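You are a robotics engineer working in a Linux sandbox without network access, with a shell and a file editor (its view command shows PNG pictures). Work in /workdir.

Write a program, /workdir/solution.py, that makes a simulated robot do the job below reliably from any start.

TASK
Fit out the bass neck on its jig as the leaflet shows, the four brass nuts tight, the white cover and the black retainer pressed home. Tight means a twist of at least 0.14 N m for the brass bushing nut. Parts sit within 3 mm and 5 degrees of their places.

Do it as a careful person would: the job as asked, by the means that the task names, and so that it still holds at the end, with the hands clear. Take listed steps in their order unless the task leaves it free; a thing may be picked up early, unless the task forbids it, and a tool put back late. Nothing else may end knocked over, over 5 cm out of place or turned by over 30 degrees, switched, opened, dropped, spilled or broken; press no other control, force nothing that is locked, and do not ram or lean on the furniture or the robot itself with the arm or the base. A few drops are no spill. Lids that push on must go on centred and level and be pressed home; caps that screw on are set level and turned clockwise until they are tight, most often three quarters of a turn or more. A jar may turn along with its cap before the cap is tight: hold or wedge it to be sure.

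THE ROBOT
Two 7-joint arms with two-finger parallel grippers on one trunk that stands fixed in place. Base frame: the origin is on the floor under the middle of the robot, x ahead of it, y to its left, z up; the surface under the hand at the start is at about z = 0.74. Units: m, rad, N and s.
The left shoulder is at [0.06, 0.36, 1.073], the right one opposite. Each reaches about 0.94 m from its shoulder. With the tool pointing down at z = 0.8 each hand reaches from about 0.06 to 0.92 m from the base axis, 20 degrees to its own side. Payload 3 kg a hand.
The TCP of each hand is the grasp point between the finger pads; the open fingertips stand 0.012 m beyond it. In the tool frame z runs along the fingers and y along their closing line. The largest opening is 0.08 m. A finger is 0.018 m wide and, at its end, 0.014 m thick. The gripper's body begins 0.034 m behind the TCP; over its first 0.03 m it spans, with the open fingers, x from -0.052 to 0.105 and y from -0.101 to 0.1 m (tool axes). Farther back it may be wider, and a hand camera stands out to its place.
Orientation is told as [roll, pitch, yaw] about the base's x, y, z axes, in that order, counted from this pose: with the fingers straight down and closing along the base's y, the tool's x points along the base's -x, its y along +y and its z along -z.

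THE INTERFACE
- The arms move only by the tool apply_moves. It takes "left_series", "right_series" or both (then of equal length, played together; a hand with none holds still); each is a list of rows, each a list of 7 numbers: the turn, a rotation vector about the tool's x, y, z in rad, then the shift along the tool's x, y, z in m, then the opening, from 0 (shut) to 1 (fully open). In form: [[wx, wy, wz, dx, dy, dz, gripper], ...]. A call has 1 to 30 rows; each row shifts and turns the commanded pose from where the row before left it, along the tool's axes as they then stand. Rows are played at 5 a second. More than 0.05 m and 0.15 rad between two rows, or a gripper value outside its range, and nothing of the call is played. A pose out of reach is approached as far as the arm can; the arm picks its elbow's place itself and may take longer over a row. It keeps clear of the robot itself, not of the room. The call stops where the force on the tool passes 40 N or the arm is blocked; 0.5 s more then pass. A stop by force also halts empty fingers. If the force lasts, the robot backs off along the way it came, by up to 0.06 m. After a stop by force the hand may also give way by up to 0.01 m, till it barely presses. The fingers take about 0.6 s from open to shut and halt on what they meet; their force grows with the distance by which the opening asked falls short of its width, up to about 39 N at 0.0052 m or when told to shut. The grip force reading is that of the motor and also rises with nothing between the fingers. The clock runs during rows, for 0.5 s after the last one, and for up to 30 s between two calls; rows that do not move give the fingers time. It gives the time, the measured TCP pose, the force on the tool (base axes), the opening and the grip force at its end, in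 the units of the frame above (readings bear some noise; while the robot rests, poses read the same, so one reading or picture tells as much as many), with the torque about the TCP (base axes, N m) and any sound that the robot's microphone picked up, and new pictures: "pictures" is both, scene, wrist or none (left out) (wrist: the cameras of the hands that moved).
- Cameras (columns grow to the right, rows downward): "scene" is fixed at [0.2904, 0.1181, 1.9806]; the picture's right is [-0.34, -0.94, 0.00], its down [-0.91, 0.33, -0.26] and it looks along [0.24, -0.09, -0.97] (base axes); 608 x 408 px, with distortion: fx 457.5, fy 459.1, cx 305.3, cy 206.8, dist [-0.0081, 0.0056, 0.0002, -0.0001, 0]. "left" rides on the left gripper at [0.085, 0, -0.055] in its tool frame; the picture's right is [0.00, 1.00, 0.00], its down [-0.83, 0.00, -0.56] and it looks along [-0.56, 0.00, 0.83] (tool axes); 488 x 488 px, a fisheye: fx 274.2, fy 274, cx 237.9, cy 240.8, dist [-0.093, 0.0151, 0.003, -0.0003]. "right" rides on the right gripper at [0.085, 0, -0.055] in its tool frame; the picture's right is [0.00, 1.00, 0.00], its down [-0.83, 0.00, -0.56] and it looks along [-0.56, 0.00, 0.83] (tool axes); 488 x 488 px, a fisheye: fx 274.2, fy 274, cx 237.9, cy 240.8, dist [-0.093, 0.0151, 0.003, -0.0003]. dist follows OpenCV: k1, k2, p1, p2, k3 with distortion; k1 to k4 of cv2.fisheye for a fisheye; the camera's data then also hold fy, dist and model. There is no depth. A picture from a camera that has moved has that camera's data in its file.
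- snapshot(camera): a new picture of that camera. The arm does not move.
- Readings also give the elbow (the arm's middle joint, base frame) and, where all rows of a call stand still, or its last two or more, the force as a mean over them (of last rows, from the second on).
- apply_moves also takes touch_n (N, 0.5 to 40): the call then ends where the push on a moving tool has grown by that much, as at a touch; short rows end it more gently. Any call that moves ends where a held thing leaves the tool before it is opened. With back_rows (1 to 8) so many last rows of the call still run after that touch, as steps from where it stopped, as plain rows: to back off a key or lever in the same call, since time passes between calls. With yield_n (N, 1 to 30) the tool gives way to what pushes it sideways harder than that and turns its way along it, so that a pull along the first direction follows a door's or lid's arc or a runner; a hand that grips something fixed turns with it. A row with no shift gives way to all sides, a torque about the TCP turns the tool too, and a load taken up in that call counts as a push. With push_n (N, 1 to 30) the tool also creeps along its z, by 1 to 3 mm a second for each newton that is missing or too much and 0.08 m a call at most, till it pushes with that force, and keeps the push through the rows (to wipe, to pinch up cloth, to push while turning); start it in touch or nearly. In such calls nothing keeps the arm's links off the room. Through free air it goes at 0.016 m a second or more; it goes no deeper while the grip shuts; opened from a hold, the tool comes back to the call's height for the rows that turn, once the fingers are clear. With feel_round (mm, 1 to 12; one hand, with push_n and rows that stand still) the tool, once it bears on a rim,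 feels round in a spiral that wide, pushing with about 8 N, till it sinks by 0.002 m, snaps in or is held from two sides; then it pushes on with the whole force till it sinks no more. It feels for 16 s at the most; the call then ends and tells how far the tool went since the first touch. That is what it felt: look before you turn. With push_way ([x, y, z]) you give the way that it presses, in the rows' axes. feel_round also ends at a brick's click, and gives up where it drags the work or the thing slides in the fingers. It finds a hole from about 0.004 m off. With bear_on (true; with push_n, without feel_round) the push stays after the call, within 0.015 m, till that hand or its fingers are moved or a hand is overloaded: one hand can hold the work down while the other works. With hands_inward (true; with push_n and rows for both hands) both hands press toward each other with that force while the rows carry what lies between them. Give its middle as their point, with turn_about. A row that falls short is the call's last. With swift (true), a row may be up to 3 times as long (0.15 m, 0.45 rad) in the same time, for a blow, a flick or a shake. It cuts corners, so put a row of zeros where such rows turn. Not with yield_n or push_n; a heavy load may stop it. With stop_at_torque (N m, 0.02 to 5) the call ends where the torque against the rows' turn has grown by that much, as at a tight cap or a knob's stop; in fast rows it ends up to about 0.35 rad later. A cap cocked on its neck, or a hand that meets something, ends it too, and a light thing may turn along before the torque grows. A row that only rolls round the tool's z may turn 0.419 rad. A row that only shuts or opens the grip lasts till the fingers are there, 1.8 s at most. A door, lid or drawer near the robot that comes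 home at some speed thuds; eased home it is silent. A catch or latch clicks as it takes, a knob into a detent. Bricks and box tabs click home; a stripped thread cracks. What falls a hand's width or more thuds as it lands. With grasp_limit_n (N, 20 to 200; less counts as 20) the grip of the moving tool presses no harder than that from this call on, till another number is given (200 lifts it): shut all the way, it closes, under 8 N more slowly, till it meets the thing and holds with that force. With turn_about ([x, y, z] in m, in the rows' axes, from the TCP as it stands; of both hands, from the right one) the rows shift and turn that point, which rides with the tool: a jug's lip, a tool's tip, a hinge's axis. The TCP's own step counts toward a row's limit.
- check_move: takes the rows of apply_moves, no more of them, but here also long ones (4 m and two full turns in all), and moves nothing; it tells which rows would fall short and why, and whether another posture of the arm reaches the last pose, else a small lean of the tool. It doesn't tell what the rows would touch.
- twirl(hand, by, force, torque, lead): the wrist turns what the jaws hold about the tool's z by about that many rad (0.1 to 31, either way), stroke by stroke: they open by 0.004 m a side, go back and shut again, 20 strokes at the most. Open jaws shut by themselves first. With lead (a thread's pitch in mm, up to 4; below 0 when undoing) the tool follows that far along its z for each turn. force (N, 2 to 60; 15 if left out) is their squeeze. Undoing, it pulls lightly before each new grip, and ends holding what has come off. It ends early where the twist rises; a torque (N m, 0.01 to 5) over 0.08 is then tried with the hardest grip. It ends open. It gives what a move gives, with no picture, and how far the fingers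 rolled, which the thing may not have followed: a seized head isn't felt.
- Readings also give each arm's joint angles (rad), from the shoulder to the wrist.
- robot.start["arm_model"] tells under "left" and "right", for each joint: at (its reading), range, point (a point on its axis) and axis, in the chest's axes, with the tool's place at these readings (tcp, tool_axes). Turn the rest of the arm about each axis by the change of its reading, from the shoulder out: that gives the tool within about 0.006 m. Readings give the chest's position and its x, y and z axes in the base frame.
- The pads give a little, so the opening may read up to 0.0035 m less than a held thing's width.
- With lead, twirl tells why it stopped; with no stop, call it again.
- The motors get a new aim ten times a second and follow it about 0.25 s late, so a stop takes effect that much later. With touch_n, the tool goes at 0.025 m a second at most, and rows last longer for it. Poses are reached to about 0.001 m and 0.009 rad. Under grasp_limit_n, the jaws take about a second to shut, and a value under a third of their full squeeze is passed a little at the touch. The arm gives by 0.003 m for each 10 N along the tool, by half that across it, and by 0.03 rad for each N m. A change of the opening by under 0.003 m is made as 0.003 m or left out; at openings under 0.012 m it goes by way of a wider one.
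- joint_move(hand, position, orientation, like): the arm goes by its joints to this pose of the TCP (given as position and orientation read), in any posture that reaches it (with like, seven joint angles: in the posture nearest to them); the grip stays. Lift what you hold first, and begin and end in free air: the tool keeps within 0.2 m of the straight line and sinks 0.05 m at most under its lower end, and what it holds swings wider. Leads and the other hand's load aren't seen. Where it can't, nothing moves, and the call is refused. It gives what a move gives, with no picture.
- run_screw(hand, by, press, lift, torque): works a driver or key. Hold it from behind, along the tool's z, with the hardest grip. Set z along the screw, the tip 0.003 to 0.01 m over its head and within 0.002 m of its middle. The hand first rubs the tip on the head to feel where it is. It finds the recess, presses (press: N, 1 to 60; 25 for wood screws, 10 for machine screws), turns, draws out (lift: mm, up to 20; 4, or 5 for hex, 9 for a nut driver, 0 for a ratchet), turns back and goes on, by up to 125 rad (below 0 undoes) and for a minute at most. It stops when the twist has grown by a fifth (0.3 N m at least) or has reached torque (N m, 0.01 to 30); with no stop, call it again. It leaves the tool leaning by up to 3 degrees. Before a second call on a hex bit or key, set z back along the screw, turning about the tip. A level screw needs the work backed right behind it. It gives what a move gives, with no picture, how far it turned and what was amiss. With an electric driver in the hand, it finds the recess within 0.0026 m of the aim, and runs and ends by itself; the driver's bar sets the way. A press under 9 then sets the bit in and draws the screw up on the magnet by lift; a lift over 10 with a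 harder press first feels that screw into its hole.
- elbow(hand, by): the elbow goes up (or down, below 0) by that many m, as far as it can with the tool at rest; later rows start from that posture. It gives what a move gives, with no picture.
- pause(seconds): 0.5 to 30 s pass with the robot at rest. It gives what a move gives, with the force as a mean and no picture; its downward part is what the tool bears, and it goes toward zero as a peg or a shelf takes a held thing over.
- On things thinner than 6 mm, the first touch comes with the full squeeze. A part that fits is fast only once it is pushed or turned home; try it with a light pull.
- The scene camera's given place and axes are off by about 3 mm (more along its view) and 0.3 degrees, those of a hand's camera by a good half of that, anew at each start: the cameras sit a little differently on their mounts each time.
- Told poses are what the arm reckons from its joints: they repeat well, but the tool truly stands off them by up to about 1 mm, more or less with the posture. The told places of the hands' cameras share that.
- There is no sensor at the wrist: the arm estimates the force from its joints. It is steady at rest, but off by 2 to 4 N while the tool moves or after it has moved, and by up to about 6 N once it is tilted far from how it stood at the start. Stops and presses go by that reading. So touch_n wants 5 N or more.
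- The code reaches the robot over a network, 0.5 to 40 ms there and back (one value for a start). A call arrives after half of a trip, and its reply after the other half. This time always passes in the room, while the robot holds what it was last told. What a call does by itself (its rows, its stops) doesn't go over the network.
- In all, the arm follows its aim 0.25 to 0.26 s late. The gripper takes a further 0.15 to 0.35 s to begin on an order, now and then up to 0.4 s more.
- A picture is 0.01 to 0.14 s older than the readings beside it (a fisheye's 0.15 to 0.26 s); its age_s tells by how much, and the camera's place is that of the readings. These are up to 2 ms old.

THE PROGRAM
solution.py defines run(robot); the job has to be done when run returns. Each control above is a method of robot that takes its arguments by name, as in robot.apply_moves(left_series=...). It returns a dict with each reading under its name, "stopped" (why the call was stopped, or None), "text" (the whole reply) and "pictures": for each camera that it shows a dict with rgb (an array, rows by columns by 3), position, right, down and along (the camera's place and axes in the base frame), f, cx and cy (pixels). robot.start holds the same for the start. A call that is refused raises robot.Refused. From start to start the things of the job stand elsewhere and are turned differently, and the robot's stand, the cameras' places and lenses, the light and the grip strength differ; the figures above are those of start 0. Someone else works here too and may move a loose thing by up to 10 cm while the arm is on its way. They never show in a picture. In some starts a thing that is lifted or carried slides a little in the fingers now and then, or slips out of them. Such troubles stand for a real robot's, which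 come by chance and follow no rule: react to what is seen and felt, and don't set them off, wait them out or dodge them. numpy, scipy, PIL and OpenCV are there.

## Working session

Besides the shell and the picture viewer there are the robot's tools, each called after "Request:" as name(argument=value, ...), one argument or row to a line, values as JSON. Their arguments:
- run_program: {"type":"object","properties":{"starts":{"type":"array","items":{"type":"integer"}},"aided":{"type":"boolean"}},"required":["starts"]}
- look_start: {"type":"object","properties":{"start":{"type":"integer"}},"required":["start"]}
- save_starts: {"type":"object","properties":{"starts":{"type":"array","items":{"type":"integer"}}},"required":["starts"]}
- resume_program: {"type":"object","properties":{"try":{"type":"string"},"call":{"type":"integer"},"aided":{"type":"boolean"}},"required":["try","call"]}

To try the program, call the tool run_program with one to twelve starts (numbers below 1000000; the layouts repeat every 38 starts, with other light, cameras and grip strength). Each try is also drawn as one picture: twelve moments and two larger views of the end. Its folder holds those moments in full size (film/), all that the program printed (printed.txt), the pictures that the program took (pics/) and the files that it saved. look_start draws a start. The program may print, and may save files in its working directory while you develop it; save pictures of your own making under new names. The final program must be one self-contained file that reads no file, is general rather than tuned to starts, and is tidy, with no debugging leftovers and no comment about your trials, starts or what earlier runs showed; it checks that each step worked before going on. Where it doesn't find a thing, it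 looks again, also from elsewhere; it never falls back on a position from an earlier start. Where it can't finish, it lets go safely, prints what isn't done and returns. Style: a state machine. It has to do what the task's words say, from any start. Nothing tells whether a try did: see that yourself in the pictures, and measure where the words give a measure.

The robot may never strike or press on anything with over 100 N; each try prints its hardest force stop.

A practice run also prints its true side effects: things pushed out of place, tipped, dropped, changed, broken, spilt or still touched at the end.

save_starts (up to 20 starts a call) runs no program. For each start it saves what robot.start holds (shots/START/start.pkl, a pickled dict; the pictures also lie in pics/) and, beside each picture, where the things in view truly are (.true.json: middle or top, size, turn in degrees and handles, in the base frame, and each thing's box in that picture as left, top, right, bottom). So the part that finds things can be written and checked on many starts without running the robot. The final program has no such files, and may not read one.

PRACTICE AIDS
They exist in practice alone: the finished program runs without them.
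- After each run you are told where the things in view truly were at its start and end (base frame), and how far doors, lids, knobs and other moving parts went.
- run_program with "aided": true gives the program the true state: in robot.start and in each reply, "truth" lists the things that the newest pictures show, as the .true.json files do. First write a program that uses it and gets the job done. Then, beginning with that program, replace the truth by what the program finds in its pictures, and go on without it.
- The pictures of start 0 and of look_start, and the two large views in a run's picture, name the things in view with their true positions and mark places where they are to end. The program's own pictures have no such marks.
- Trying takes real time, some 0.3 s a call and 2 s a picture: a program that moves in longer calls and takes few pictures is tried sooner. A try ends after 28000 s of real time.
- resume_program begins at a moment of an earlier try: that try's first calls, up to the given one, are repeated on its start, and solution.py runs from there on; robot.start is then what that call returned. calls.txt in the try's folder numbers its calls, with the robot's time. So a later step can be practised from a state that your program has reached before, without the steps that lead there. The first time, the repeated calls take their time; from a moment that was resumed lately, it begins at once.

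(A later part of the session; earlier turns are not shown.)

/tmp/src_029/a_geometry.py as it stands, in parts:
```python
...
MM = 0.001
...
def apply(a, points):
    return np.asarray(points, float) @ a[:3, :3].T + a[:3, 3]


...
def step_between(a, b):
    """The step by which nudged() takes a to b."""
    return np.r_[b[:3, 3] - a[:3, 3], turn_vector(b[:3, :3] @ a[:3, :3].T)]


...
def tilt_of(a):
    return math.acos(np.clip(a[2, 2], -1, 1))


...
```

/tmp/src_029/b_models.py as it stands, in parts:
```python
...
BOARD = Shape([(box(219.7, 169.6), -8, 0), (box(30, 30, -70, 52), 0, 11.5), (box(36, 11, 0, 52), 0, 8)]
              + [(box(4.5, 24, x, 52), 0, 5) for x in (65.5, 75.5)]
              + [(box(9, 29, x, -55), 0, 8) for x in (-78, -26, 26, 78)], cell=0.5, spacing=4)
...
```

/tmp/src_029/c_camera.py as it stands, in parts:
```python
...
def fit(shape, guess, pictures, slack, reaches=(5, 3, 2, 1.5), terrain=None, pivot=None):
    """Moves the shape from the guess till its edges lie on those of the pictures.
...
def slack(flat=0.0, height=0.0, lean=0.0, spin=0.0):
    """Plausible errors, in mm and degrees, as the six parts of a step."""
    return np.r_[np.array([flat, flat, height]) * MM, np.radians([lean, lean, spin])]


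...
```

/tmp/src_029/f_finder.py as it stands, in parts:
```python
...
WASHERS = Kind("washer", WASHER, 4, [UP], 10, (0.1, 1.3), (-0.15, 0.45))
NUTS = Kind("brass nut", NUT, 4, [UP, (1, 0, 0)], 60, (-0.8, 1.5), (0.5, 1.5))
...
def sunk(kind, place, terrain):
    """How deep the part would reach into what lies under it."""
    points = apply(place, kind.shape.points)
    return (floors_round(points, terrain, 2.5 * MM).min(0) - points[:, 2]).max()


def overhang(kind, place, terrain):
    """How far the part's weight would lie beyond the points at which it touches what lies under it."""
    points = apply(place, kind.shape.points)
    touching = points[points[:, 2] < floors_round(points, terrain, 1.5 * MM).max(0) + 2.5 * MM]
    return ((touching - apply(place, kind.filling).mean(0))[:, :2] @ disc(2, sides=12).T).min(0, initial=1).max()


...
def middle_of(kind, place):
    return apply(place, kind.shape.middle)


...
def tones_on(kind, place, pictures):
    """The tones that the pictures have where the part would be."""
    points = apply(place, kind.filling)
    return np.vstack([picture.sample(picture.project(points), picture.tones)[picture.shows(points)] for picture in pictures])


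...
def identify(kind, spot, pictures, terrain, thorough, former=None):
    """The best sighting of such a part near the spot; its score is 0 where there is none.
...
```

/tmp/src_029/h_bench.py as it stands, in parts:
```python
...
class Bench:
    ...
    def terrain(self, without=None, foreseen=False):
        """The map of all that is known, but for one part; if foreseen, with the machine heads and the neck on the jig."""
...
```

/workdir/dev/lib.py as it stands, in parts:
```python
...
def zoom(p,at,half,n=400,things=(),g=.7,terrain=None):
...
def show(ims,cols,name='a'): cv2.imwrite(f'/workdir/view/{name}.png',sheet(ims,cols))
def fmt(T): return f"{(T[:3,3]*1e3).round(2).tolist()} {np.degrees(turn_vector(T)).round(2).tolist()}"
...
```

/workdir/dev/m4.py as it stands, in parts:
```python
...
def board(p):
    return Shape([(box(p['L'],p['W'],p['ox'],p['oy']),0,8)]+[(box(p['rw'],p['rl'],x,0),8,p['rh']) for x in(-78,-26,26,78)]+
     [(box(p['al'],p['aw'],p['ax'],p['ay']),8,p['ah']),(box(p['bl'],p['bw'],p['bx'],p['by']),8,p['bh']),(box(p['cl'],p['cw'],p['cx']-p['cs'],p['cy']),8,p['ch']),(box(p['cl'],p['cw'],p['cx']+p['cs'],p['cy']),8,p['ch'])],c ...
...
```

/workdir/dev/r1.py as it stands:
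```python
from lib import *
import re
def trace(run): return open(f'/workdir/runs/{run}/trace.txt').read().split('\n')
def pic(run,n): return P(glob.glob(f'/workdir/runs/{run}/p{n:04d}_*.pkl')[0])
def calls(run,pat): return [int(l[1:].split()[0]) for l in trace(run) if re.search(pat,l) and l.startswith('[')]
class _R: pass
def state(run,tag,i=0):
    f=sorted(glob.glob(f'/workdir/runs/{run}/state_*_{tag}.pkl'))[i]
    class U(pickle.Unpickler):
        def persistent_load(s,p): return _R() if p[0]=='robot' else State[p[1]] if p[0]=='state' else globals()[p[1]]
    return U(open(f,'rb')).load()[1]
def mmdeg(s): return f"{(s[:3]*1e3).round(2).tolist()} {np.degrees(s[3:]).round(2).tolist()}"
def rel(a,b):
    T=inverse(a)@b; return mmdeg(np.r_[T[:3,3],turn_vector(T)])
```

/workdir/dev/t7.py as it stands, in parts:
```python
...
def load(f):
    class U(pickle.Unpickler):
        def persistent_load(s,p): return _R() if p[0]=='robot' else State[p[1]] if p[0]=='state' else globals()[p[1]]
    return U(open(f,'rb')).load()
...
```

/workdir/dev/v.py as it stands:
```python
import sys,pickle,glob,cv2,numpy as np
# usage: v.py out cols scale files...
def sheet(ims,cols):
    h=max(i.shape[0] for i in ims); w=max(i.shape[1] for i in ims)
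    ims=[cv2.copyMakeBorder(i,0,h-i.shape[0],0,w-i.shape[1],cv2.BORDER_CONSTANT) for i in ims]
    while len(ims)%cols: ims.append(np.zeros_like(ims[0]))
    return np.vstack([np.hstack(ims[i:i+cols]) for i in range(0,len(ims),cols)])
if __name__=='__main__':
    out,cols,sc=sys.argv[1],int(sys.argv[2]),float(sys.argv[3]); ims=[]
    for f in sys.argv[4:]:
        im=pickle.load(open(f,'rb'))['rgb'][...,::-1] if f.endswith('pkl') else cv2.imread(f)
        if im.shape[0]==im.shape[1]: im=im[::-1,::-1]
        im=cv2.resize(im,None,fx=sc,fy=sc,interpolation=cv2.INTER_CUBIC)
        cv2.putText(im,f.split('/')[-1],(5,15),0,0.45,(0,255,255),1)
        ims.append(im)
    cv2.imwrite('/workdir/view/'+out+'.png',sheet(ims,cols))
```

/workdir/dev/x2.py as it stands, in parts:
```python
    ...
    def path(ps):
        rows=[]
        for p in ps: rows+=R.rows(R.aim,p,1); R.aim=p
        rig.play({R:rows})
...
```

```bash
cd /workdir && sed -n 1,335p src/f_finder.py
```

```text
# ---------------------------------------------------------------- finding the loose parts

def spread_directions(count):
    height, angle = 1 - (2 * np.arange(count) + 1) / count, np.arange(count) * math.pi * (3 - math.sqrt(5))
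    return np.c_[np.sqrt(1 - height ** 2) * np.cos(angle), np.sqrt(1 - height ** 2) * np.sin(angle), height]


SIGHT_LINES = spread_directions(300)
LEANS = [turn(angle * np.array([math.cos(way), math.sin(way), 0])) for angle, count in ((0.3, 8), (0.6, 12))
         for way in np.arange(count) * 2 * math.pi / count]


class Kind:
    """A sort of loose part.

    rests are its directions that may point up when it lies still, period is the turn about its axis (degrees) after
    which it looks the same, lightness and warmth are the ranges of its tones.
    """

    def __init__(self, name, shape, count, rests, period, lightness, warmth):
        self.name, self.shape, self.count, self.period = name, shape, count, period
        self.rests, self.lightness, self.warmth = unit(np.array(rests, float)), lightness, warmth
        self.filling = shape.filling(150)

    def outlines(self):
        """For each line of sight, an even choice of the edge points that show."""
        seen = [self.shape.seen_from(self.shape.middle + 0.2 * way) for way in SIGHT_LINES]
        return np.array([index[np.linspace(0, len(index) - 1, 48).astype(int)] for index in seen])

    @functools.cache
    def attitudes(self, leaning):
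        """The axes that the part may have on level ground, or also leaning on something."""
        found = []
        for up in self.rests:
            axial = abs(up[2]) > 0.99
            for yaw in np.radians(np.arange(0, self.period if axial else 360, 10)):
                axes = turn(UP * yaw) @ turn_onto(up, UP)
                found += [axes] + [lean @ axes for lean in LEANS if leaning and axial]
        return np.array(found)

    def any_attitudes(self):
        """An even choice of all the axes that the part can have."""
        tilts = np.radians(range(0, 181, 10))
        ups = spread_directions(100) if self.period > 10 else np.c_[np.sin(tilts), 0 * tilts, np.cos(tilts)]
        return np.array([turn(UP * yaw) @ turn_onto(up, UP) for up in ups for yaw in np.radians(range(0, 360, 15))])

    def nearest_rest(self, place):
        return max(self.rests, key=lambda up: up @ place[2, :3])

    def rests_level(self, place):
        """Whether the part's pose is one that it may have on level ground."""
        return bool(np.abs(np.abs(self.rests[:, 2]) - abs(place[2, 2])).min() < 1e-4)


HEADS = Kind("machine head", MACHINE_HEAD, 4, [UP, (0, 1, -0.22), (0, -1, -0.22), (1, 0, -0.19), (-0.62, 0, -0.78)], 360,
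             (0.1, 1.1), (-0.15, 0.28))
WASHERS = Kind("washer", WASHER, 4, [UP], 10, (0.1, 1.3), (-0.15, 0.45))
NUTS = Kind("brass nut", NUT, 4, [UP, (1, 0, 0)], 60, (-0.8, 1.5), (0.5, 1.5))
BONES = Kind("bone nut", BONE, 1, [UP, (0, 1, 0)], 180, (0.4, 1.6), (0.0, 0.35))
RETAINERS = Kind("retainer", RETAINER, 1, [UP, -UP, (0.89, 0, 0.455)], 10, (-1.2, 0.35), (-0.15, 0.3))
COVERS = Kind("cover", COVER, 1, [UP, -UP, (0, 0.6, 1), (0, -0.6, 1)], 360, (0.4, 1.7), (-0.1, 0.3))
KINDS = (HEADS, COVERS, BONES, NUTS, WASHERS, RETAINERS)

Sighting = collections.namedtuple("Sighting", "kind place score")
SURE, LIKELY = 0.62, 0.42


def peaks(plan, values, least):
    """The places where the values are highest for 12 mm around, the highest first."""
    top = (values > least) & (values >= cv2.dilate(values, plan.disc(12 * MM)))
    return list(plan.flat[top][np.argsort(-values[top])])


def odd_spots(plan, pictures, terrain):
    """Places whose tones differ from those of the surface that should lie there."""
    level, surface = terrain.at(plan.flat), terrain.surface[terrain.cells(plan.flat)]
    even = cv2.morphologyEx(level, cv2.MORPH_GRADIENT, plan.disc(2 * MM)) < 1 * MM
    total, weights = np.zeros((2,) + level.shape, np.float32)
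    for picture in pictures:
        tones, weight = plan.tones(picture, level, terrain)
        for sort in range(CLUTTER):
            mask = (weight > 0) & even & (surface == sort)
            if mask.sum() > 100:
                rest = (tones - np.median(tones[mask], 0)) / [0.3, 0.12, 0.06]
                for width in (25 * MM, 12 * MM):
                    plain = mask / (1 + (rest ** 2).sum(2)) ** 2
                    layers = np.dstack([rest * plain[..., None], plain]).astype(np.float32)
                    sums = cv2.GaussianBlur(layers, (0, 0), width / plan.cell)
                    rest -= sums[..., :3] / (sums[..., 3:] + 0.02)
                total += mask * weight * np.minimum(np.linalg.norm(rest, axis=2), 2.5)
                weights += mask * weight
    total, weights = (cv2.GaussianBlur(one, (0, 0), 4 * MM / plan.cell) for one in (total, weights))
    return peaks(plan, total / (weights + 0.15), 0.5)


def round_spots(plan, pictures, terrain):
    """Places above which a faint circle like the head of a standing retainer shows."""
    size = round(12 * MM / plan.cell)
    x, y = np.mgrid[-size:size + 1, -size:size + 1] * plan.cell
    ring = np.exp(-((np.hypot(x, y) - 9.4 * MM) / (0.7 * plan.cell)) ** 2)
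    kernels = [ring * wave(2 * np.arctan2(y, x)) / ring.sum() for wave in (np.cos, np.sin)]
    found = []
    for level in (TABLE, BOARD_TOP):
        total, weights = 0, 0
        for picture in pictures:
            tones, weight = plan.tones(picture, level + 19.5 * MM, terrain)
            along, across = np.gradient(tones[..., 0])
            trust = cv2.erode(weight.astype(np.float32), np.ones((3, 3))) / (along ** 2 + across ** 2 + 0.025 ** 2)
            for wave, kernel in zip((along ** 2 - across ** 2, 2 * along * across), kernels):
                total = total + cv2.filter2D(wave * trust, -1, kernel)
            weights = weights + cv2.filter2D(weight, -1, ring / ring.sum())
        there = (np.abs(terrain.at(plan.flat) - level) < 2 * MM) & (terrain.surface[terrain.cells(plan.flat)] != CLUTTER)
        found.append(there * total / (weights + 0.5))
    return peaks(plan, np.max(found, 0).astype(np.float32), 0.1)


def levels_near(terrain, spot, radius):
    """The heights of the surfaces round the spot, the widest first."""
    around = terrain.at(spot[:2] + radius * np.mgrid[-1:1:9j, -1:1:9j].reshape(2, -1).T)
    levels, counts = np.unique(around.round(4), return_counts=True)
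    return levels[np.argsort(-counts)]


def slid(kind, middles, axes, span, pictures):
    """Slides the part sideways, in each attitude, to where its edges lie best on those of the pictures: scores, middles."""
    shape, steps = kind.shape, np.arange(-span, span + MM, max(2 * MM, span / 10))
    offsets = np.array([(x, y, 0) for x in steps for y in steps])
    score, amid = np.zeros((len(axes), len(offsets)), np.int32), np.median(middles, 0)
    for picture in pictures:
        index = kind.outlines[(np.einsum("oji,oj->oi", axes, picture.eye - middles) @ SIGHT_LINES.T).argmax(1)]
        points = (shape.points[index] - shape.middle) @ axes.transpose(0, 2, 1) + middles[:, None]
        pixels = picture.project(points)
        along = picture.project(points + 0.1 * MM * shape.ways[index] @ axes.transpose(0, 2, 1)) - pixels
        normal = np.rint(np.arctan2(along[..., 1], along[..., 0]) * 8 / math.pi + 4).astype(int) % 8
        _, rows, columns = picture.edge_maps.shape
        cells = (normal * rows * columns + np.rint(pixels) @ [1, columns]).astype(np.int32)
        shifts = (np.rint(picture.project(amid + offsets) - picture.project(amid)) @ [1, columns]).astype(np.int32)
        for column in cells.T:
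            score += picture.edge_maps.take(column[:, None] + shifts, mode="clip")
    return score.max(1) / (255 * len(pictures) * kind.outlines.shape[1]), middles + offsets[score.argmax(1)]


def guesses(kind, spot, pictures, terrain, anyhow):
    """Poses near the spot at which the part's edges would lie well on those of the pictures, the best first.

    With anyhow the part may have any attitude, and the best of a coarse choice are varied to find better ones.
    """
    shape, found, chance = kind.shape, [], np.random.default_rng(0)
    levels = levels_near(terrain, spot, 1.3 * shape.radius)
    in_pocket = kind is HEADS and np.isclose(levels_near(terrain, spot, 15 * MM), POCKET_FLOOR).any()
    levels = [POCKET_FLOOR, PLATE_TOP] if in_pocket else levels
    for level in levels[:2]:
        axes = kind.any_attitudes if anyhow else kind.attitudes(in_pocket if kind is HEADS else len(levels) > 1)
        middles = np.r_[spot[:2], level] - ((shape.corners - shape.middle) @ axes[:, 2].T).min(0)[:, None] * UP
        scores, middles = slid(kind, middles, axes, np.clip(0.75 * shape.radius, 12 * MM, 30 * MM), pictures)
        for spread, count in ((0.12, 80), (0.06, 30)) if anyhow else ():
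            best = np.repeat(np.argsort(-scores)[:count], 25)
            axes = turn(chance.normal(0, spread, (len(best), 3))) @ axes[best]
            middles = middles[best] + chance.normal(0, 20 * MM * spread, (len(best), 1)) * UP
            scores, middles = slid(kind, middles, axes, 4 * MM, pictures)
        found += zip(scores, middles, axes)
    found.sort(key=lambda one: -one[0])
    least = max(0.18, 0.75 * found[0][0])
    return [pose(middle - one @ shape.middle, one) for score, middle, one in found[:300] if score > least]


def floors_round(points, terrain, margin):
    return np.array([terrain.under(points + [x, y, 0]) for x in (-margin, margin) for y in (-margin, margin)])


def sunk(kind, place, terrain):
    """How deep the part would reach into what lies under it."""
    points = apply(place, kind.shape.points)
    return (floors_round(points, terrain, 2.5 * MM).min(0) - points[:, 2]).max()


def overhang(kind, place, terrain):
    """How far the part's weight would lie beyond the points at which it touches what lies under it."""
    points = apply(place, kind.shape.points)
    touching = points[points[:, 2] < floors_round(points, terrain, 1.5 * MM).max(0) + 2.5 * MM]
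    return ((touching - apply(place, kind.filling).mean(0))[:, :2] @ disc(2, sides=12).T).min(0, initial=1).max()


def is_propped(kind, place, terrain):
    """Whether the part has something to lean on."""
    floors = floors_round(apply(place, kind.shape.points), terrain, 3 * MM)
    return floors.max() > floors.min() + MM


def could_stay(kind, place, terrain):
    """Whether the part is about in an attitude that it may have on level ground, or else has something to lean on."""
    points = apply(place, kind.shape.points)
    resting = np.abs(np.arccos(np.abs(kind.rests[:, 2])) - math.acos(min(abs(place[2, 2]), 1))).min() < 0.25
    return resting or floors_round(points, terrain, 3 * MM).max() > points[:, 2].min() + 2.5 * MM


def middle_of(kind, place):
    return apply(place, kind.shape.middle)


def standing(kind, spot, axes, level=TABLE):
    """The pose with these axes in which such a part touches that level, its middle over the spot."""
    return pose([*(spot[:2] - (axes @ kind.shape.middle)[:2]), level - (kind.shape.corners @ axes[2]).min()], axes)


def settled(kind, place, terrain):
    """The pose into which the part would settle if it has nothing to lean on there."""
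    if is_propped(kind, place, terrain):
        return place
    axes, middle = turn_onto(place[:3, :3] @ kind.nearest_rest(place), UP) @ place[:3, :3], middle_of(kind, place)
    return standing(kind, middle, axes, terrain.under(middle))


def is_level(place):
    return bool(abs(place[2, 2]) > 0.9999)


def tones_on(kind, place, pictures):
    """The tones that the pictures have where the part would be."""
    points = apply(place, kind.filling)
    return np.vstack([picture.sample(picture.project(points), picture.tones)[picture.shows(points)] for picture in pictures])


def tones_fit(kind, place, pictures):
    """Whether the part's own tones show at that place. No part is pink like the headstock or green like the plate."""
    tones = tones_on(kind, place, pictures)
    if len(tones) < 10:
        return False
    (dim, bright), (_, warmth, greenness) = np.percentile(tones[:, 0], (40, 85)), np.median(tones, 0)
    if not -0.08 < greenness < (0.25 if kind is NUTS else 0.075):
        return False
    return bright > kind.lightness[0] and dim < kind.lightness[1] and kind.warmth[0] < warmth < kind.warmth[1]


def groove_depth(place, pictures):
    """How much darker the places of the bone nut's grooves are than the rest of that face; middling if it is hidden."""
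    points = apply(place, np.array([[(x + beside, 0, 11.2) for x in (-15, -5, 5, 15)] for beside in (0, -2.5, 2.5)]) * MM)
    facing = [picture for picture in pictures if unit(picture.eye - place[:3, 3]) @ place[:3, 2] > 0.25]
    light = [picture.sample(picture.project(points), picture.tones)[..., 0] for picture in facing]
    return np.mean([np.median(one[1:].mean(0) - one[0]) for one in light]) if light else 0.07


def refine(kind, guess, pictures, terrain, level):
    """The sighting that a guess leads to, with the part kept on level ground at its height or left free."""
    loose = slack(2.5, 0.1, 0, 6) if level else slack(2.5, 1.5, 8, 8)
    place = fit(kind.shape, guess, pictures, loose, (5, 3, 2, 2) + (2, 1.5) * (not level), terrain).place
    checks = [fit(kind.shape, place, [picture], slack(0.2, 0.2), (1.5,), terrain) for picture in pictures]
    whole = [len(kind.shape.seen_from(apply(inverse(place), picture.eye))) for picture in pictures]
    weights = np.minimum([one.count for one in checks] / np.maximum(0.7 * np.array(whole), 40), 1)
    if kind is WASHERS:
        weights *= [min(2 * abs(unit(picture.eye - place[:3, 3]) @ place[:3, 2]), 1) for picture in pictures]
    score = (weights @ [one.support for one in checks] + 0.1) / (weights.sum() + 0.4)
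    score -= 0 if level else 0.11 if kind is WASHERS else 0.05
    score -= 0.06 * max(sunk(kind, place, terrain) / MM - 2.5, 0)
    score -= 0.04 * np.clip(overhang(kind, place, terrain) / MM - 1, 0, 3)
    return Sighting(kind, place, score * (could_stay(kind, place, terrain) and tones_fit(kind, place, pictures)))


def best_pictures(pictures, spot, terrain, count):
    """Those of the pictures that show the surroundings of the spot best."""
    points = np.r_[spot[:2], 0] + np.array([[0, 0, 0], [1, 1, 0], [1, -1, 0], [-1, 1, 0], [-1, -1, 0]]) * 8 * MM
    points[:, 2] = terrain.at(points) + 8 * MM
    ranked = []
    for picture in pictures:
        shown = (picture.shows(points) & ~terrain.hides(points, picture.eye)).mean()
        way = picture.eye - points[0]
        if shown > 0.5 and np.linalg.norm(way) < 0.5 and way[2] > 0:
            ranked.append((np.linalg.norm(way) / shown / unit(way)[2] ** 0.5, picture))
    return [picture for _, picture in sorted(ranked, key=lambda pair: pair[0])[:count]]


def identify(kind, spot, pictures, terrain, thorough, former=None):
    """The best sighting of such a part near the spot; its score is 0 where there is none.

    If thorough, it is looked for in any attitude. former is a pose that it may still have.
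    """
    views, found = best_pictures(pictures, spot, terrain, 4), [Sighting(kind, None, 0.0)]
    for anyhow in (False, True) if thorough else (False,):
        if not views or max(one.score for one in found) > SURE:
            break
        tried = {True: [], False: []}
        for guess in guesses(kind, spot, views, terrain, anyhow):
            resting = kind.rests_level(guess)
            uneven = len(levels_near(terrain, middle_of(kind, guess), kind.shape.radius)) > 1
            for level in [True] * resting + [False] * (uneven or not resting):
                if len(tried[level]) < 3 - level and all(gap(guess, other)[1] > 0.4 for other in tried[level]):
                    if sunk(kind, guess, terrain) < 5 * MM:
                        tried[level].append(guess)
                        found += [refine(kind, guess, views, terrain, level)] if tones_fit(kind, guess, views) else []
    if views and former is not None and max(one.score for one in found) < SURE:
        found.append(refine(kind, former, views, terrain, kind.rests_level(former)))
    best = max(found, key=lambda one: one.score)
    if best.score > 0 and not kind.rests_level(best.place) and not is_propped(kind, best.place, terrain):
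        resting = refine(kind, settled(kind, best.place, terrain), views, terrain, True)
        best = resting if resting.score > max(best.score - 0.1, LIKELY) else best
    if kind is BONES and best.score > 0:
        rolled = best.place @ pose([0, 0, 11.2 * MM], turn([math.pi, 0, 0]))
        return best._replace(place=max(best.place, rolled, key=lambda place: groove_depth(place, views)))
    return best


def find_parts(wanted, plan, pictures, terrain, last_seen, thorough):
    """Sightings of the wanted numbers of parts, on that part of the bench or where such a part was last seen.

    At so many of the oddest spots as thorough tells, parts are looked for in any attitude.
    """
    spots, found, terrain = odd_spots(plan, pictures, terrain)[:45], [], copy.deepcopy(terrain)

    def taken(points):
        return terrain.surface[terrain.cells(points)] == CLUTTER

    def accept(one, least):
        if one.score > least and sunk(one.kind, one.place, terrain) < 5 * MM:
            points = apply(one.place, one.kind.filling)
            if np.mean(taken(points) & ~terrain.is_roofed(points)) < 0.2:
                found.append(one)
                terrain.add(one.kind.shape, one.place)

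    for kind in filter(wanted.get, KINDS):
        enough, sightings = len(found) + wanted[kind], []
        circles = round_spots(plan, pictures, terrain)[:8] if kind is RETAINERS else []
        looks = [(middle_of(kind, last_seen[kind]), False, last_seen[kind])] if kind in last_seen else []
        looks += [(spot, False, None) for spot in circles + spots] + [(spot, True, None) for spot in spots[:thorough]]
        for spot, closely, former in looks:
            if len(found) < enough and (former is not None or not taken(spot)):
                sightings.append(identify(kind, spot, pictures, terrain, closely, former))
                accept(sightings[-1], SURE)
        for one in sorted(sightings, key=lambda one: -one.score):
            if len(found) < enough:
                accept(one, LIKELY)
    return found
```

```bash
cd /workdir && sed -n 32,200p src/c_camera.py; cat > dev/q14.py <<'E'
from r1 import *
run='029_start79'
fs=sorted(glob.glob(f'/workdir/runs/{run}/p0*.pkl')); ns=[int(os.path.basename(f)[1:5]) for f in fs]
ims=[]
for n in [n for n in ns if 59<n<=71][:6]:
    p=pic(run,n); ims.append(p.rgb[...,::-1].astype(np.uint8).copy())
show(ims,3)
E
cd dev; python3 q14.py
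```

```text
    @property
    def eye(self):
        return self.place[:3, 3]

    def tones(self):
        """Lightness, warmth and greenness of each pixel, as logarithms, with the table's grey at zero."""
        levels = np.log((cv2.GaussianBlur(self.rgb, (0, 0), 0.7) + 10) / self.tint).astype(np.float32)
        return cv2.transform(levels, np.array([[1 / 3, 1 / 3, 1 / 3], [1, 0, -1], [-0.5, 1, -0.5]]))

    def edge_maps(self):
        """For eight directions of the normal, how clear an edge lies near each pixel (0 to 255)."""
        smooth = cv2.GaussianBlur(self.rgb, (0, 0), 0.8)
        across, down = (cv2.Sobel(smooth, cv2.CV_32F, k, 1 - k) / 8 for k in (1, 0))
        uu, vv, uv = (across ** 2).sum(2), (down ** 2).sum(2), (across * down).sum(2)
        angle, power = 0.5 * np.arctan2(2 * uv, uu - vv), np.hypot(uu - vv, 2 * uv)
        clear = power / (power + (2 + 0.04 * smooth.mean(2)) ** 2)
        clear *= power / (cv2.dilate(power, np.ones((3, 3), np.uint8)) + 1e-6)
        maps = [cv2.dilate(clear * np.cos(angle - k * math.pi / 8) ** 6, np.ones((3, 3), np.uint8)) for k in range(8)]
        return np.array([cv2.convertScaleAbs(cv2.GaussianBlur(one, (0, 0), 0.9), alpha=255) for one in maps])

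    def from_tool(self):
        """The same picture with all places given in the tool's frame."""
        other = copy.copy(self)
        other.place, other.tool = inverse(self.tool) @ self.place, np.eye(4)
        return other

    def project(self, points):
        local = (points - self.eye) @ self.place[:3, :3]
        radius = np.hypot(local[..., 0], local[..., 1]) + 1e-12
        angle = np.arctan2(radius, local[..., 2])
        bent = angle * np.polyval(np.r_[self.bend[::-1], 1], np.minimum(angle, 1.3) ** 2)
        return local[..., :2] * (bent / radius)[..., None] * self.focal + self.centre

    def sample(self, pixels, image=None, how=cv2.INTER_LINEAR):
        pixels = np.asarray(pixels, np.float32)
        count = pixels.size // 2
        table = np.resize(pixels, (-(-count // 1024), 1024, 2))
        image = self.rgb if image is None else image
        values = cv2.remap(image, table, None, how, borderMode=cv2.BORDER_REPLICATE)
        return values.reshape((-1,) + image.shape[2:])[:count].reshape(pixels.shape[:-1] + image.shape[2:])

    def shows(self, points, pixels=None):
        """Which points lie in the picture and are not hidden by the hand."""
        pixels = self.project(points) if pixels is None else pixels
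        size = np.array(self.rgb.shape[1::-1])
        seen = (pixels > 5).all(-1) & (pixels < size - 6).all(-1) & (np.linalg.norm(pixels - self.centre, axis=-1) < 265)
        back = inverse(self.tool)
        eye = apply(back, self.eye)
        rate = 1 / (apply(back, points) - eye + 1e-12)
        for low, high in [*finger_boxes(self.width), BODY_BOXES[0]]:
            a, b = (low - 1.2 * MM - eye) * rate, (high + 1.2 * MM - eye) * rate
            enter, leave = np.minimum(a, b).max(-1), np.maximum(a, b).min(-1)
            seen &= ~((enter < leave) & (enter < 1) & (leave > 0))
        return seen


# ---------------------------------------------------------------- fitting a shape's edges to pictures

def visible_edges(shape, place, picture, terrain=None):
    """Edge points of the placed shape that show: their indices, pixels and normals in the picture."""
    index = shape.seen_from(apply(inverse(place), picture.eye))
    points = apply(place, shape.points[index])
    pixels = picture.project(points)
    seen = picture.shows(points, pixels)
    if terrain:
        seen &= ~terrain.hides(points, picture.eye)
    index, pixels = index[seen], pixels[seen]
    along = unit(picture.project(apply(place, shape.points[index] + 0.1 * MM * shape.ways[index])) - pixels)
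    return index, pixels, along[:, ::-1] * [1, -1]


def nearest_edges(picture, pixels, normals, reach):
    """How far along each normal the best edge lies (pixels), and how clear it is (0 to 1)."""
    steps = np.arange(-reach - 1, reach + 1.01, 0.5)
    lanes = np.array([-1, 0, 1])[:, None] * (normals[:, ::-1] * [1, -1])[:, None, None]
    spots = pixels[:, None, None] + steps[:, None, None] * normals[:, None, None] + lanes
    colours = picture.sample(spots, how=cv2.INTER_CUBIC).mean(2)
    slope = np.linalg.norm(colours[:, 2:] - colours[:, :-2], axis=2)
    peak = np.zeros(slope.shape, bool)
    peak[:, 1:-1] = (slope[:, 1:-1] >= slope[:, 2:]) & (slope[:, 1:-1] >= slope[:, :-2])
    floor = 2.5 + 0.04 * colours.mean((1, 2))
    worth = peak * np.sqrt(slope) * np.exp(-(steps[1:-1] / reach) ** 2)
    row, best = np.arange(len(pixels)), np.clip(worth.argmax(1), 1, len(steps) - 4)
    before, top, after = (slope[row, best + k] for k in (-1, 0, 1))
    offset = steps[best + 1] + 0.25 * np.clip((before - after) / np.minimum(before - 2 * top + after, -1e-6), -2, 2)
    return offset, peak[row, best] * top ** 2 / (top ** 2 + floor ** 2)


Fit = collections.namedtuple("Fit", "place support count firmness")


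def fit(shape, guess, pictures, slack, reaches=(5, 3, 2, 1.5), terrain=None, pivot=None):
    """Moves the shape from the guess till its edges lie on those of the pictures.

    slack tells how far each of the six parts of a step may plausibly go, turning about the shape's origin or the pivot.
    The result's support is the share of the visible edges that were found, its firmness the information that the
    pictures give about the step.
    """
    at_pivot = np.eye(6)
    if pivot is not None:
        at_pivot[:3, 3:] = np.cross(np.eye(3), pivot - guess[:3, 3]).T
    place, prior = guess, at_pivot.T @ np.diag(1 / np.maximum(slack, 1e-6) ** 2) @ at_pivot
    support, count, firmness = 0.0, 0, np.zeros((6, 6))
    for reach in reaches:
        found = []
        for picture in pictures:
            index, pixels, normals = visible_edges(shape, place, picture, terrain)
            if len(index):
                offset, clear = nearest_edges(picture, pixels, normals, reach)
                points = apply(place, shape.points[index])
                pull = np.stack([((picture.project(points + 1e-5 * axis) - pixels) * normals).sum(1) / 1e-5
                                 for axis in np.eye(3)], 1)
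                found.append((np.c_[pull, np.cross(points - place[:3, 3], pull)], offset, clear))
        if not found:
            return Fit(place, 0.0, 0, firmness)
        rates, offset, clear = (np.concatenate(part) for part in zip(*found))
        drift, step = step_between(guess, place), np.zeros(6)
        for width in (reach, 0.5 * reach, 0.3 * reach, 0.3 * reach):
            weight = clear / (1 + ((offset - rates @ step) / width) ** 2)
            firmness = rates.T @ (weight[:, None] * rates)
            step = np.linalg.solve(firmness + prior, rates.T @ (weight * offset) - prior @ drift)
        place = nudged(place, step)
        support, count = float(np.mean(clear * np.exp(-((offset - rates @ step) / 0.9) ** 2))), len(offset)
    return Fit(place, support, count, firmness)


def slack(flat=0.0, height=0.0, lean=0.0, spin=0.0):
    """Plausible errors, in mm and degrees, as the six parts of a step."""
    return np.r_[np.array([flat, flat, height]) * MM, np.radians([lean, lean, spin])]


def calibrate(pictures, plate):
    """The plate's pose and the camera's true seat on its mount, from one hand's pictures of the plate; or None."""
    posture, guess, x = np.diag(slack(0.4, 0.4, 0.08, 0.08) ** 2), plate, np.zeros(9)

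    def unpack(x):
        return nudged(guess, np.r_[x[:2], 0, 0, 0, x[2]]), nudged(np.eye(4), x[3:])

    def misfit(x, sightings):
        plate, mount = unpack(x)
        parts = [root @ step_between(plate, told @ mount @ relative) for told, relative, root in sightings]
        return np.concatenate(parts + [x[3:] / slack(2.5, 2.5, 0.2, 0.2)])

    sideways = [np.array([x, y, 0]) for x in range(-8, 9, 4) for y in range(-8, 9, 4)]
    for widest, shifts in ((8, sideways), (5, [0 * UP, 2.5 * UP, -2.5 * UP]), (3, [0 * UP])):
        sightings = []
        for picture in pictures:
            fits = [fit(PLATE, shifted(plate, shift * MM), [picture], slack(4, 3, 0.1, 1.5), np.geomspace(widest, 1.5, 5))
                    for shift in shifts]
            seen = max(fits, key=lambda one: one.support)
            if seen.support > 0.4 and seen.count > 60:
                firmness = seen.firmness @ np.linalg.inv(np.eye(6) + posture @ seen.firmness)
                root = np.linalg.cholesky((firmness + firmness.T) / 2 + 1e-6 * np.eye(6)).T
                sightings.append((picture.told, inverse(picture.place) @ seen.place, root))
        if len(sightings) < 3:
            return None
        x = optimize.least_squares(misfit, x, x_scale=MM, loss="soft_l1", args=(sightings,)).x
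        plate, mount = unpack(x)
        for picture in pictures:
            picture.place = picture.told @ mount
    supports = [fit(PLATE, plate, [picture], slack(0.5, 0.5, 0.1, 0.2), (2, 1.5)).support for picture in pictures]
    return (plate, mount) if sorted(supports)[1] > 0.75 * max(supports) else None
```

View /workdir/view/a.png

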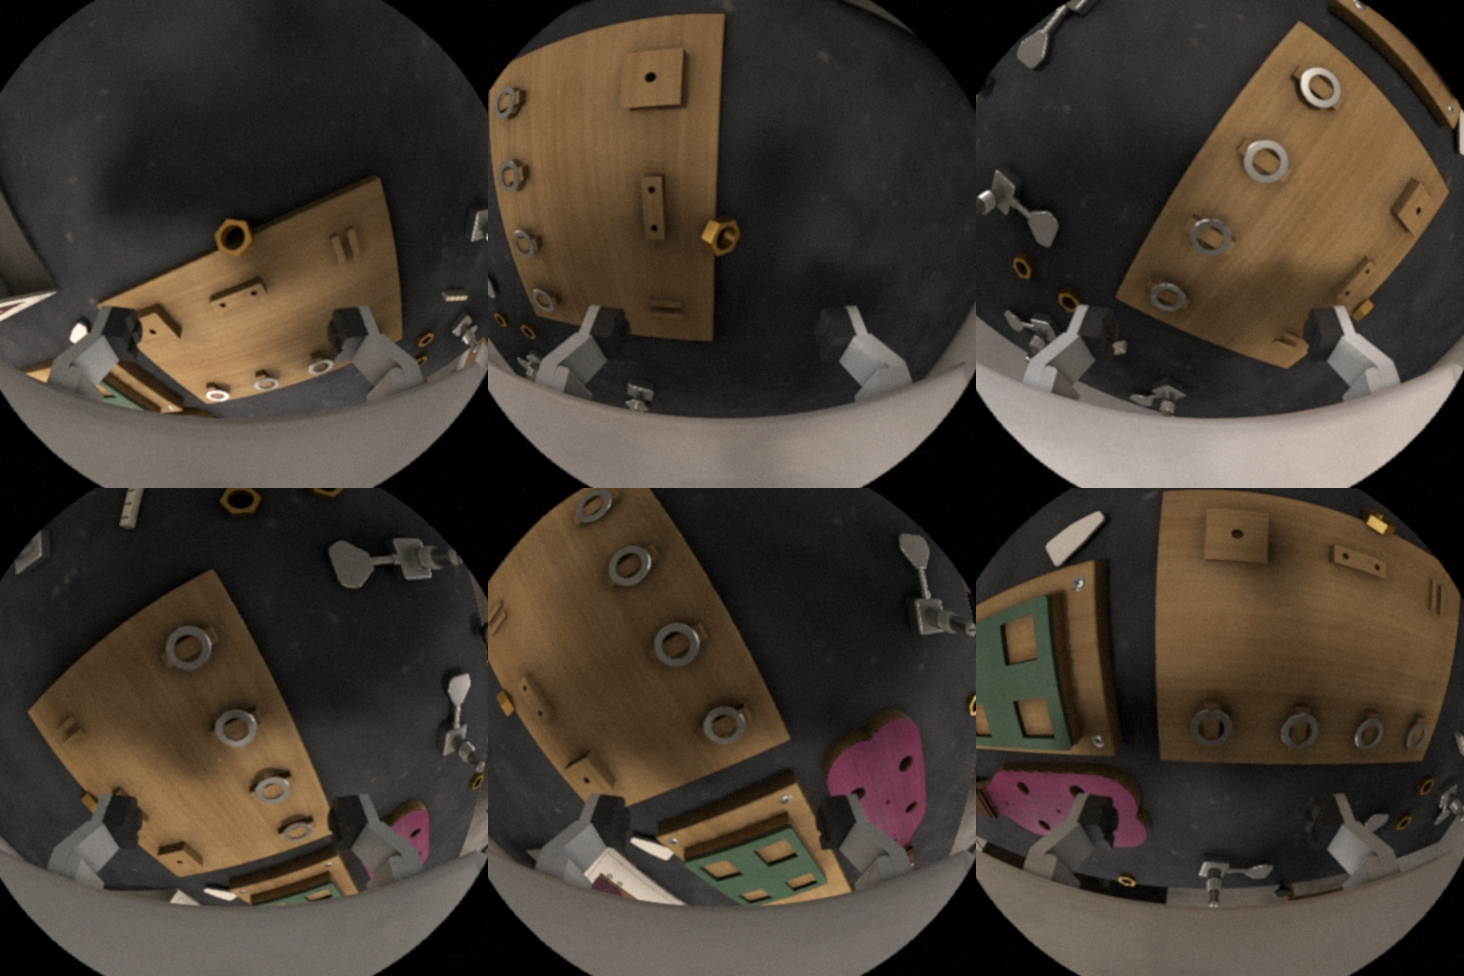

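```bash
cd /workdir && python3 - <<'E'
import json
for t in json.load(open(f'/workdir/shots/3/pics/000_scene.true.json'))['things']:
    print(t['name'],t['centre'],t['yaw'],t.get('tilt'))
E
cat > dev/q15.py <<'E'
from r1 import *
import lib
run='029_start79'
job=state(run,'CLEAR',0); b=job.fitter.bench
fs=sorted(glob.glob(f'/workdir/runs/{run}/p0*.pkl')); ns=[int(os.path.basename(f)[1:5]) for f in fs]
_r=lib.refine
def ref(kind,guess,pictures,terrain,level):
    s=_r(kind,guess,pictures,terrain,level)
    ch=[fit(kind.shape,s.place,[p],slack(.2,.2),(1.5,),terrain) for p in pictures]
    t=tones_on(kind,s.place,pictures)
    print('    ',level,(middle_of(kind,s.place)*1e3).round(1),round(math.degrees(tilt_of(s.place))),'score',round(float(s.score),2),[(round(c.support,2),c.count) for c in ch],'sunk',round(sunk(kind,s.place,terrain)*1e3,1),'over',round(overhang(kind,s.place,terrain)*1e3,1),'tones',np.percentile(t[:,0],(40,85)).round(2),np.median(t,0).round(2))
    return s
lib.refine=ref
b.loose=[p for p in b.loose if p.kind is not WASHERS]
print(pic(run,61).tint, 'board',fmt(b.board) if 0 else '')
for kind,spot,lo,hi in ((NUTS,[.7647,-.3164,.752],59,63),(WASHERS,[.6203,-.3188,.757],63,67),(WASHERS,[.6253,-.2147,.757],67,71),(WASHERS,[.6197,-.318,.757],199,203),(WASHERS,[.6215,-.214,.749],227,231)):
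    V=[pic(run,n) for n in ns if lo<n<=hi]; print(kind.name,spot,len(V))
    s=lib.identify(kind,np.array(spot),V,b.terrain(),True); print('  ->',s.score)
E
cd dev; python3 q15.py
```

```text
machine head [0.463, -0.238, 0.767] 167.0 0
machine head [0.666, -0.523, 0.767] 160.0 0
machine head [0.494, -0.368, 0.767] -100.0 0
machine head [0.512, -0.5, 0.767] 119.0 0
bass neck [0.524, 0.213, 0.753] -87.0 0
headstock washer [0.625, -0.215, 0.757] -93.0 0
headstock washer [0.622, -0.267, 0.757] -93.0 0
headstock washer [0.62, -0.318, 0.757] -93.0 0
headstock washer [0.618, -0.37, 0.757] -93.0 0
bone string nut [0.599, -0.472, 0.746] 143.0 0
brass bushing nut [0.417, -0.114, 0.744] -175.0 0
brass bushing nut [0.764, -0.316, 0.75] -44.0 42
brass bushing nut [0.552, -0.432, 0.744] -171.0 0
brass bushing nut [0.5, -0.426, 0.744] -7.0 0
truss rod cover [0.747, -0.137, 0.745] -62.0 0
round string retainer [0.413, -0.294, 0.75] -158.0 0
[71.621994 66.976    63.94    ] board 
brass nut [0.7647, -0.3164, 0.752] 2
     False [ 766.3 -316.4  754.1] 27 score 0.0 [(0.36, 121), (0.6, 123)] sunk 2.0 over -1.7 tones [0.01 0.35] [0.12 0.81 0.19]
     True [ 764.7 -315.9  752. ] 0 score 0.39 [(0.4, 141), (0.43, 140)] sunk -0.0 over -9.5 tones [-0.05  0.38] [0.13 0.82 0.19]
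     False [ 767.3 -317.2  753.2] 18 score 0.0 [(0.45, 140), (0.44, 126)] sunk 1.0 over -5.2 tones [-0.18  0.32] [-0.04  0.79  0.18]
     False [ 763.9 -315.7  750.1] 40 score 0.27 [(0.74, 127), (0.7, 130)] sunk 7.9 over -8.1 tones [-0.01  0.37] [0.1  0.84 0.2 ]
  -> 0.3878394670164253
washer [0.6203, -0.3188, 0.757] 2
     True [ 619.6 -318.9  756.8] 0 score 0.51 [(0.51, 94), (0.61, 96)] sunk -0.1 over -0.7 tones [0.29 0.49] [0.32 0.05 0.03]
     False [ 619.6 -319.1  757.6] 2 score 0.42 [(0.52, 94), (0.65, 96)] sunk -1.0 over -0.6 tones [0.29 0.5 ] [0.32 0.05 0.03]
     False [ 620.  -318.3  755.7] 26 score 0.37 [(0.51, 94), (0.54, 98)] sunk -0.9 over -4.7 tones [0.31 0.53] [0.34 0.05 0.03]
     False [ 619.9 -318.7  756.1] 33 score 0.34 [(0.44, 88), (0.54, 99)] sunk 1.0 over -5.3 tones [0.24 0.5 ] [0.32 0.07 0.03]
     False [ 619.5 -319.1  757.6] 176 score 0.43 [(0.52, 79), (0.68, 80)] sunk -0.9 over 0.8 tones [0.25 0.56] [0.29 0.05 0.03]
     False [ 619.5 -319.1  757.7] 177 score 0.43 [(0.52, 78), (0.68, 80)] sunk -1.0 over -0.6 tones [0.25 0.54] [0.28 0.05 0.03]
     False [ 619.5 -319.1  757.5] 176 score 0.43 [(0.5, 80), (0.68, 80)] sunk -0.9 over -1.3 tones [0.26 0.56] [0.29 0.05 0.03]
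     True [ 619.6 -319.   756.4] 179 score 0.49 [(0.5, 80), (0.56, 79)] sunk 0.3 over -1.3 tones [0.25 0.52] [0.29 0.05 0.03]
     True [ 619.7 -319.   756.9] 179 score 0.51 [(0.52, 80), (0.6, 80)] sunk 0.0 over -1.2 tones [0.26 0.54] [0.29 0.05 0.03]
  -> 0.5101247608434217
washer [0.6253, -0.2147, 0.757] 2
     True [ 624.8 -214.5  756.8] 0 score 0.53 [(0.61, 95), (0.57, 95)] sunk -0.0 over -5.8 tones [-0.1   0.28] [-0.03  0.06  0.02]
     False [ 624.8 -214.5  756.7] 5 score 0.44 [(0.65, 95), (0.57, 94)] sunk 0.4 over -5.8 tones [-0.1   0.27] [-0.02  0.06  0.02]
     False [ 625.3 -213.7  754.5] 30 score 0.34 [(0.56, 98), (0.41, 88)] sunk 0.1 over -5.0 tones [-0.15  0.26] [-0.07  0.06  0.03]
     False [ 625.2 -213.6  754.9] 27 score 0.35 [(0.56, 96), (0.47, 87)] sunk 2.6 over -6.0 tones [-0.12  0.27] [-0.04  0.06  0.03]
     False [ 624.9 -214.5  756.6] 174 score 0.43 [(0.62, 79), (0.58, 80)] sunk 0.9 over -4.3 tones [-0.1   0.25] [-0.02  0.06  0.03]
     False [ 624.8 -214.5  756.7] 6 score 0.43 [(0.63, 97), (0.57, 95)] sunk 0.6 over -5.7 tones [-0.12  0.25] [-0.07  0.05  0.03]
     False [ 624.7 -214.5  756.8] 5 score 0.43 [(0.63, 98), (0.55, 93)] sunk 0.1 over -0.1 tones [-0.12  0.26] [-0.04  0.06  0.03]
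     True [ 624.8 -214.8  757.8] 179 score 0.49 [(0.58, 78), (0.5, 78)] sunk -0.9 over -2.3 tones [-0.11  0.25] [-0.03  0.06  0.03]
     True [ 624.7 -214.6  757.1] 1 score 0.53 [(0.63, 96), (0.55, 94)] sunk -0.4 over -0.6 tones [-0.12  0.28] [-0.02  0.06  0.03]
  -> 0.5341561696419849
washer [0.6197, -0.318, 0.757] 2
     True [ 619.7 -318.3  756.8] 0 score 0.52 [(0.56, 94), (0.6, 95)] sunk -0.0 over -5.8 tones [0.23 0.49] [0.27 0.05 0.03]
     False [ 619.7 -318.4  756.9] 5 score 0.42 [(0.54, 93), (0.64, 96)] sunk -0.8 over -5.8 tones [0.24 0.49] [0.28 0.05 0.03]
     False [ 620.4 -317.5  755.1] 23 score 0.38 [(0.51, 92), (0.56, 95)] sunk 1.1 over -2.9 tones [0.25 0.5 ] [0.28 0.05 0.03]
     False [ 620.3 -317.7  754.7] 41 score 0.34 [(0.53, 77), (0.55, 94)] sunk 3.2 over -2.5 tones [0.22 0.49] [0.28 0.06 0.03]
     False [ 619.7 -318.4  756.8] 172 score 0.43 [(0.57, 80), (0.62, 80)] sunk -1.0 over -4.4 tones [0.18 0.53] [0.23 0.05 0.03]
     False [ 619.7 -318.4  756.9] 5 score 0.35 [(0.55, 96), (0.62, 95)] sunk -0.8 over 2.9 tones [0.22 0.5 ] [0.26 0.05 0.03]
     False [ 619.6 -318.5  757. ] 172 score 0.38 [(0.55, 80), (0.67, 79)] sunk -1.2 over 2.4 tones [0.22 0.49] [0.27 0.05 0.03]
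     True [ 619.8 -318.2  756.1] 179 score 0.49 [(0.53, 78), (0.55, 80)] sunk 0.6 over -0.9 tones [0.19 0.53] [0.25 0.05 0.03]
     True [ 619.6 -318.6  757.5] 179 score 0.48 [(0.5, 80), (0.56, 80)] sunk -0.7 over -1.4 tones [0.22 0.51] [0.25 0.05 0.03]
  -> 0.5237087230441279
washer [0.6215, -0.214, 0.749] 2
     True [ 624.7 -214.5  756.8] 0 score 0.53 [(0.56, 96), (0.6, 96)] sunk -0.1 over -5.8 tones [0.19 0.34] [0.22 0.05 0.03]
     False [ 624.6 -214.6  757.1] 5 score 0.45 [(0.58, 94), (0.66, 95)] sunk -0.9 over -5.7 tones [0.2  0.34] [0.22 0.05 0.03]
     False [ 624.7 -213.5  755.7] 29 score 0.31 [(0.46, 96), (0.45, 88)] sunk 1.6 over -1.7 tones [0.14 0.31] [0.18 0.06 0.03]
     False [ 625.5 -215.   755.4] 21 score 0.36 [(0.47, 94), (0.54, 99)] sunk -0.4 over -6.2 tones [0.16 0.35] [0.21 0.06 0.03]
     False [ 624.8 -214.6  756.8] 174 score 0.46 [(0.57, 80), (0.7, 80)] sunk -0.8 over -2.5 tones [0.18 0.36] [0.22 0.05 0.03]
     False [ 624.8 -214.6  756.8] 174 score 0.47 [(0.57, 80), (0.71, 80)] sunk -0.8 over -0.5 tones [0.19 0.36] [0.22 0.05 0.02]
     False [ 624.8 -214.6  756.8] 174 score 0.46 [(0.55, 80), (0.71, 80)] sunk -0.8 over -0.0 tones [0.18 0.35] [0.21 0.05 0.03]
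     True [ 624.9 -214.5  756. ] 180 score 0.49 [(0.49, 80), (0.57, 78)] sunk 0.7 over -0.6 tones [0.17 0.36] [0.2  0.05 0.02]
     True [ 624.7 -214.5  756.9] 180 score 0.53 [(0.55, 81), (0.64, 80)] sunk -0.1 over -1.9 tones [0.17 0.35] [0.2  0.05 0.02]
  -> 0.5340296009501085
```

```bash
cd /workdir && cat > dev/q16.py <<'E'
from r1 import *
run='029_start79'
job=state(run,'CLEAR',0); b=job.fitter.bench
fs=sorted(glob.glob(f'/workdir/runs/{run}/p0*.pkl')); ns=[int(os.path.basename(f)[1:5]) for f in fs]
print(fmt(b.board) if 'fmt' in globals() else b.board)
print([ (apply(b.board,[x*MM,-55*MM,0])*1e3).round(1) for x in (-78,-26,26,78)])
ims=[]
for n in (61,63,65,67,29,31):
    p=pic(run,n); f=fit(BOARD,b.board,[p],slack(6,0,0,3),(10,8,6,4,3,2,1.5)); print(n,round(f.support,2),f.count,mmdeg(step_between(b.board,f.place)))
    ims.append(zoom(p,b.board[:3,3],.14,500,[(BOARD,b.board)]))
show(ims,3)
E
cd dev; python3 q16.py
```

```text
[688.69, -295.81, 748.0] [0.0, -0.0, -92.42]
[array([ 637. , -215.6,  748. ]), array([ 634.8, -267.5,  748. ]), array([ 632.6, -319.5,  748. ]), array([ 630.4, -371.4,  748. ])]
61 0.4 435 [-1.17, 0.3, -0.0] [-0.0, -0.0, 0.04]
63 0.44 428 [-1.49, 0.4, 0.0] [-0.0, 0.0, -0.11]
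65 0.38 475 [0.12, -0.23, 0.0] [-0.0, 0.0, -0.04]
67 0.4 467 [-0.83, -0.01, 0.0] [-0.0, 0.0, -0.17]
29 0.39 432 [-3.94, 0.21, 0.0] [-0.0, 0.0, 0.01]
31 0.42 440 [-2.76, 0.42, -0.0] [-0.0, -0.0, 0.01]
```

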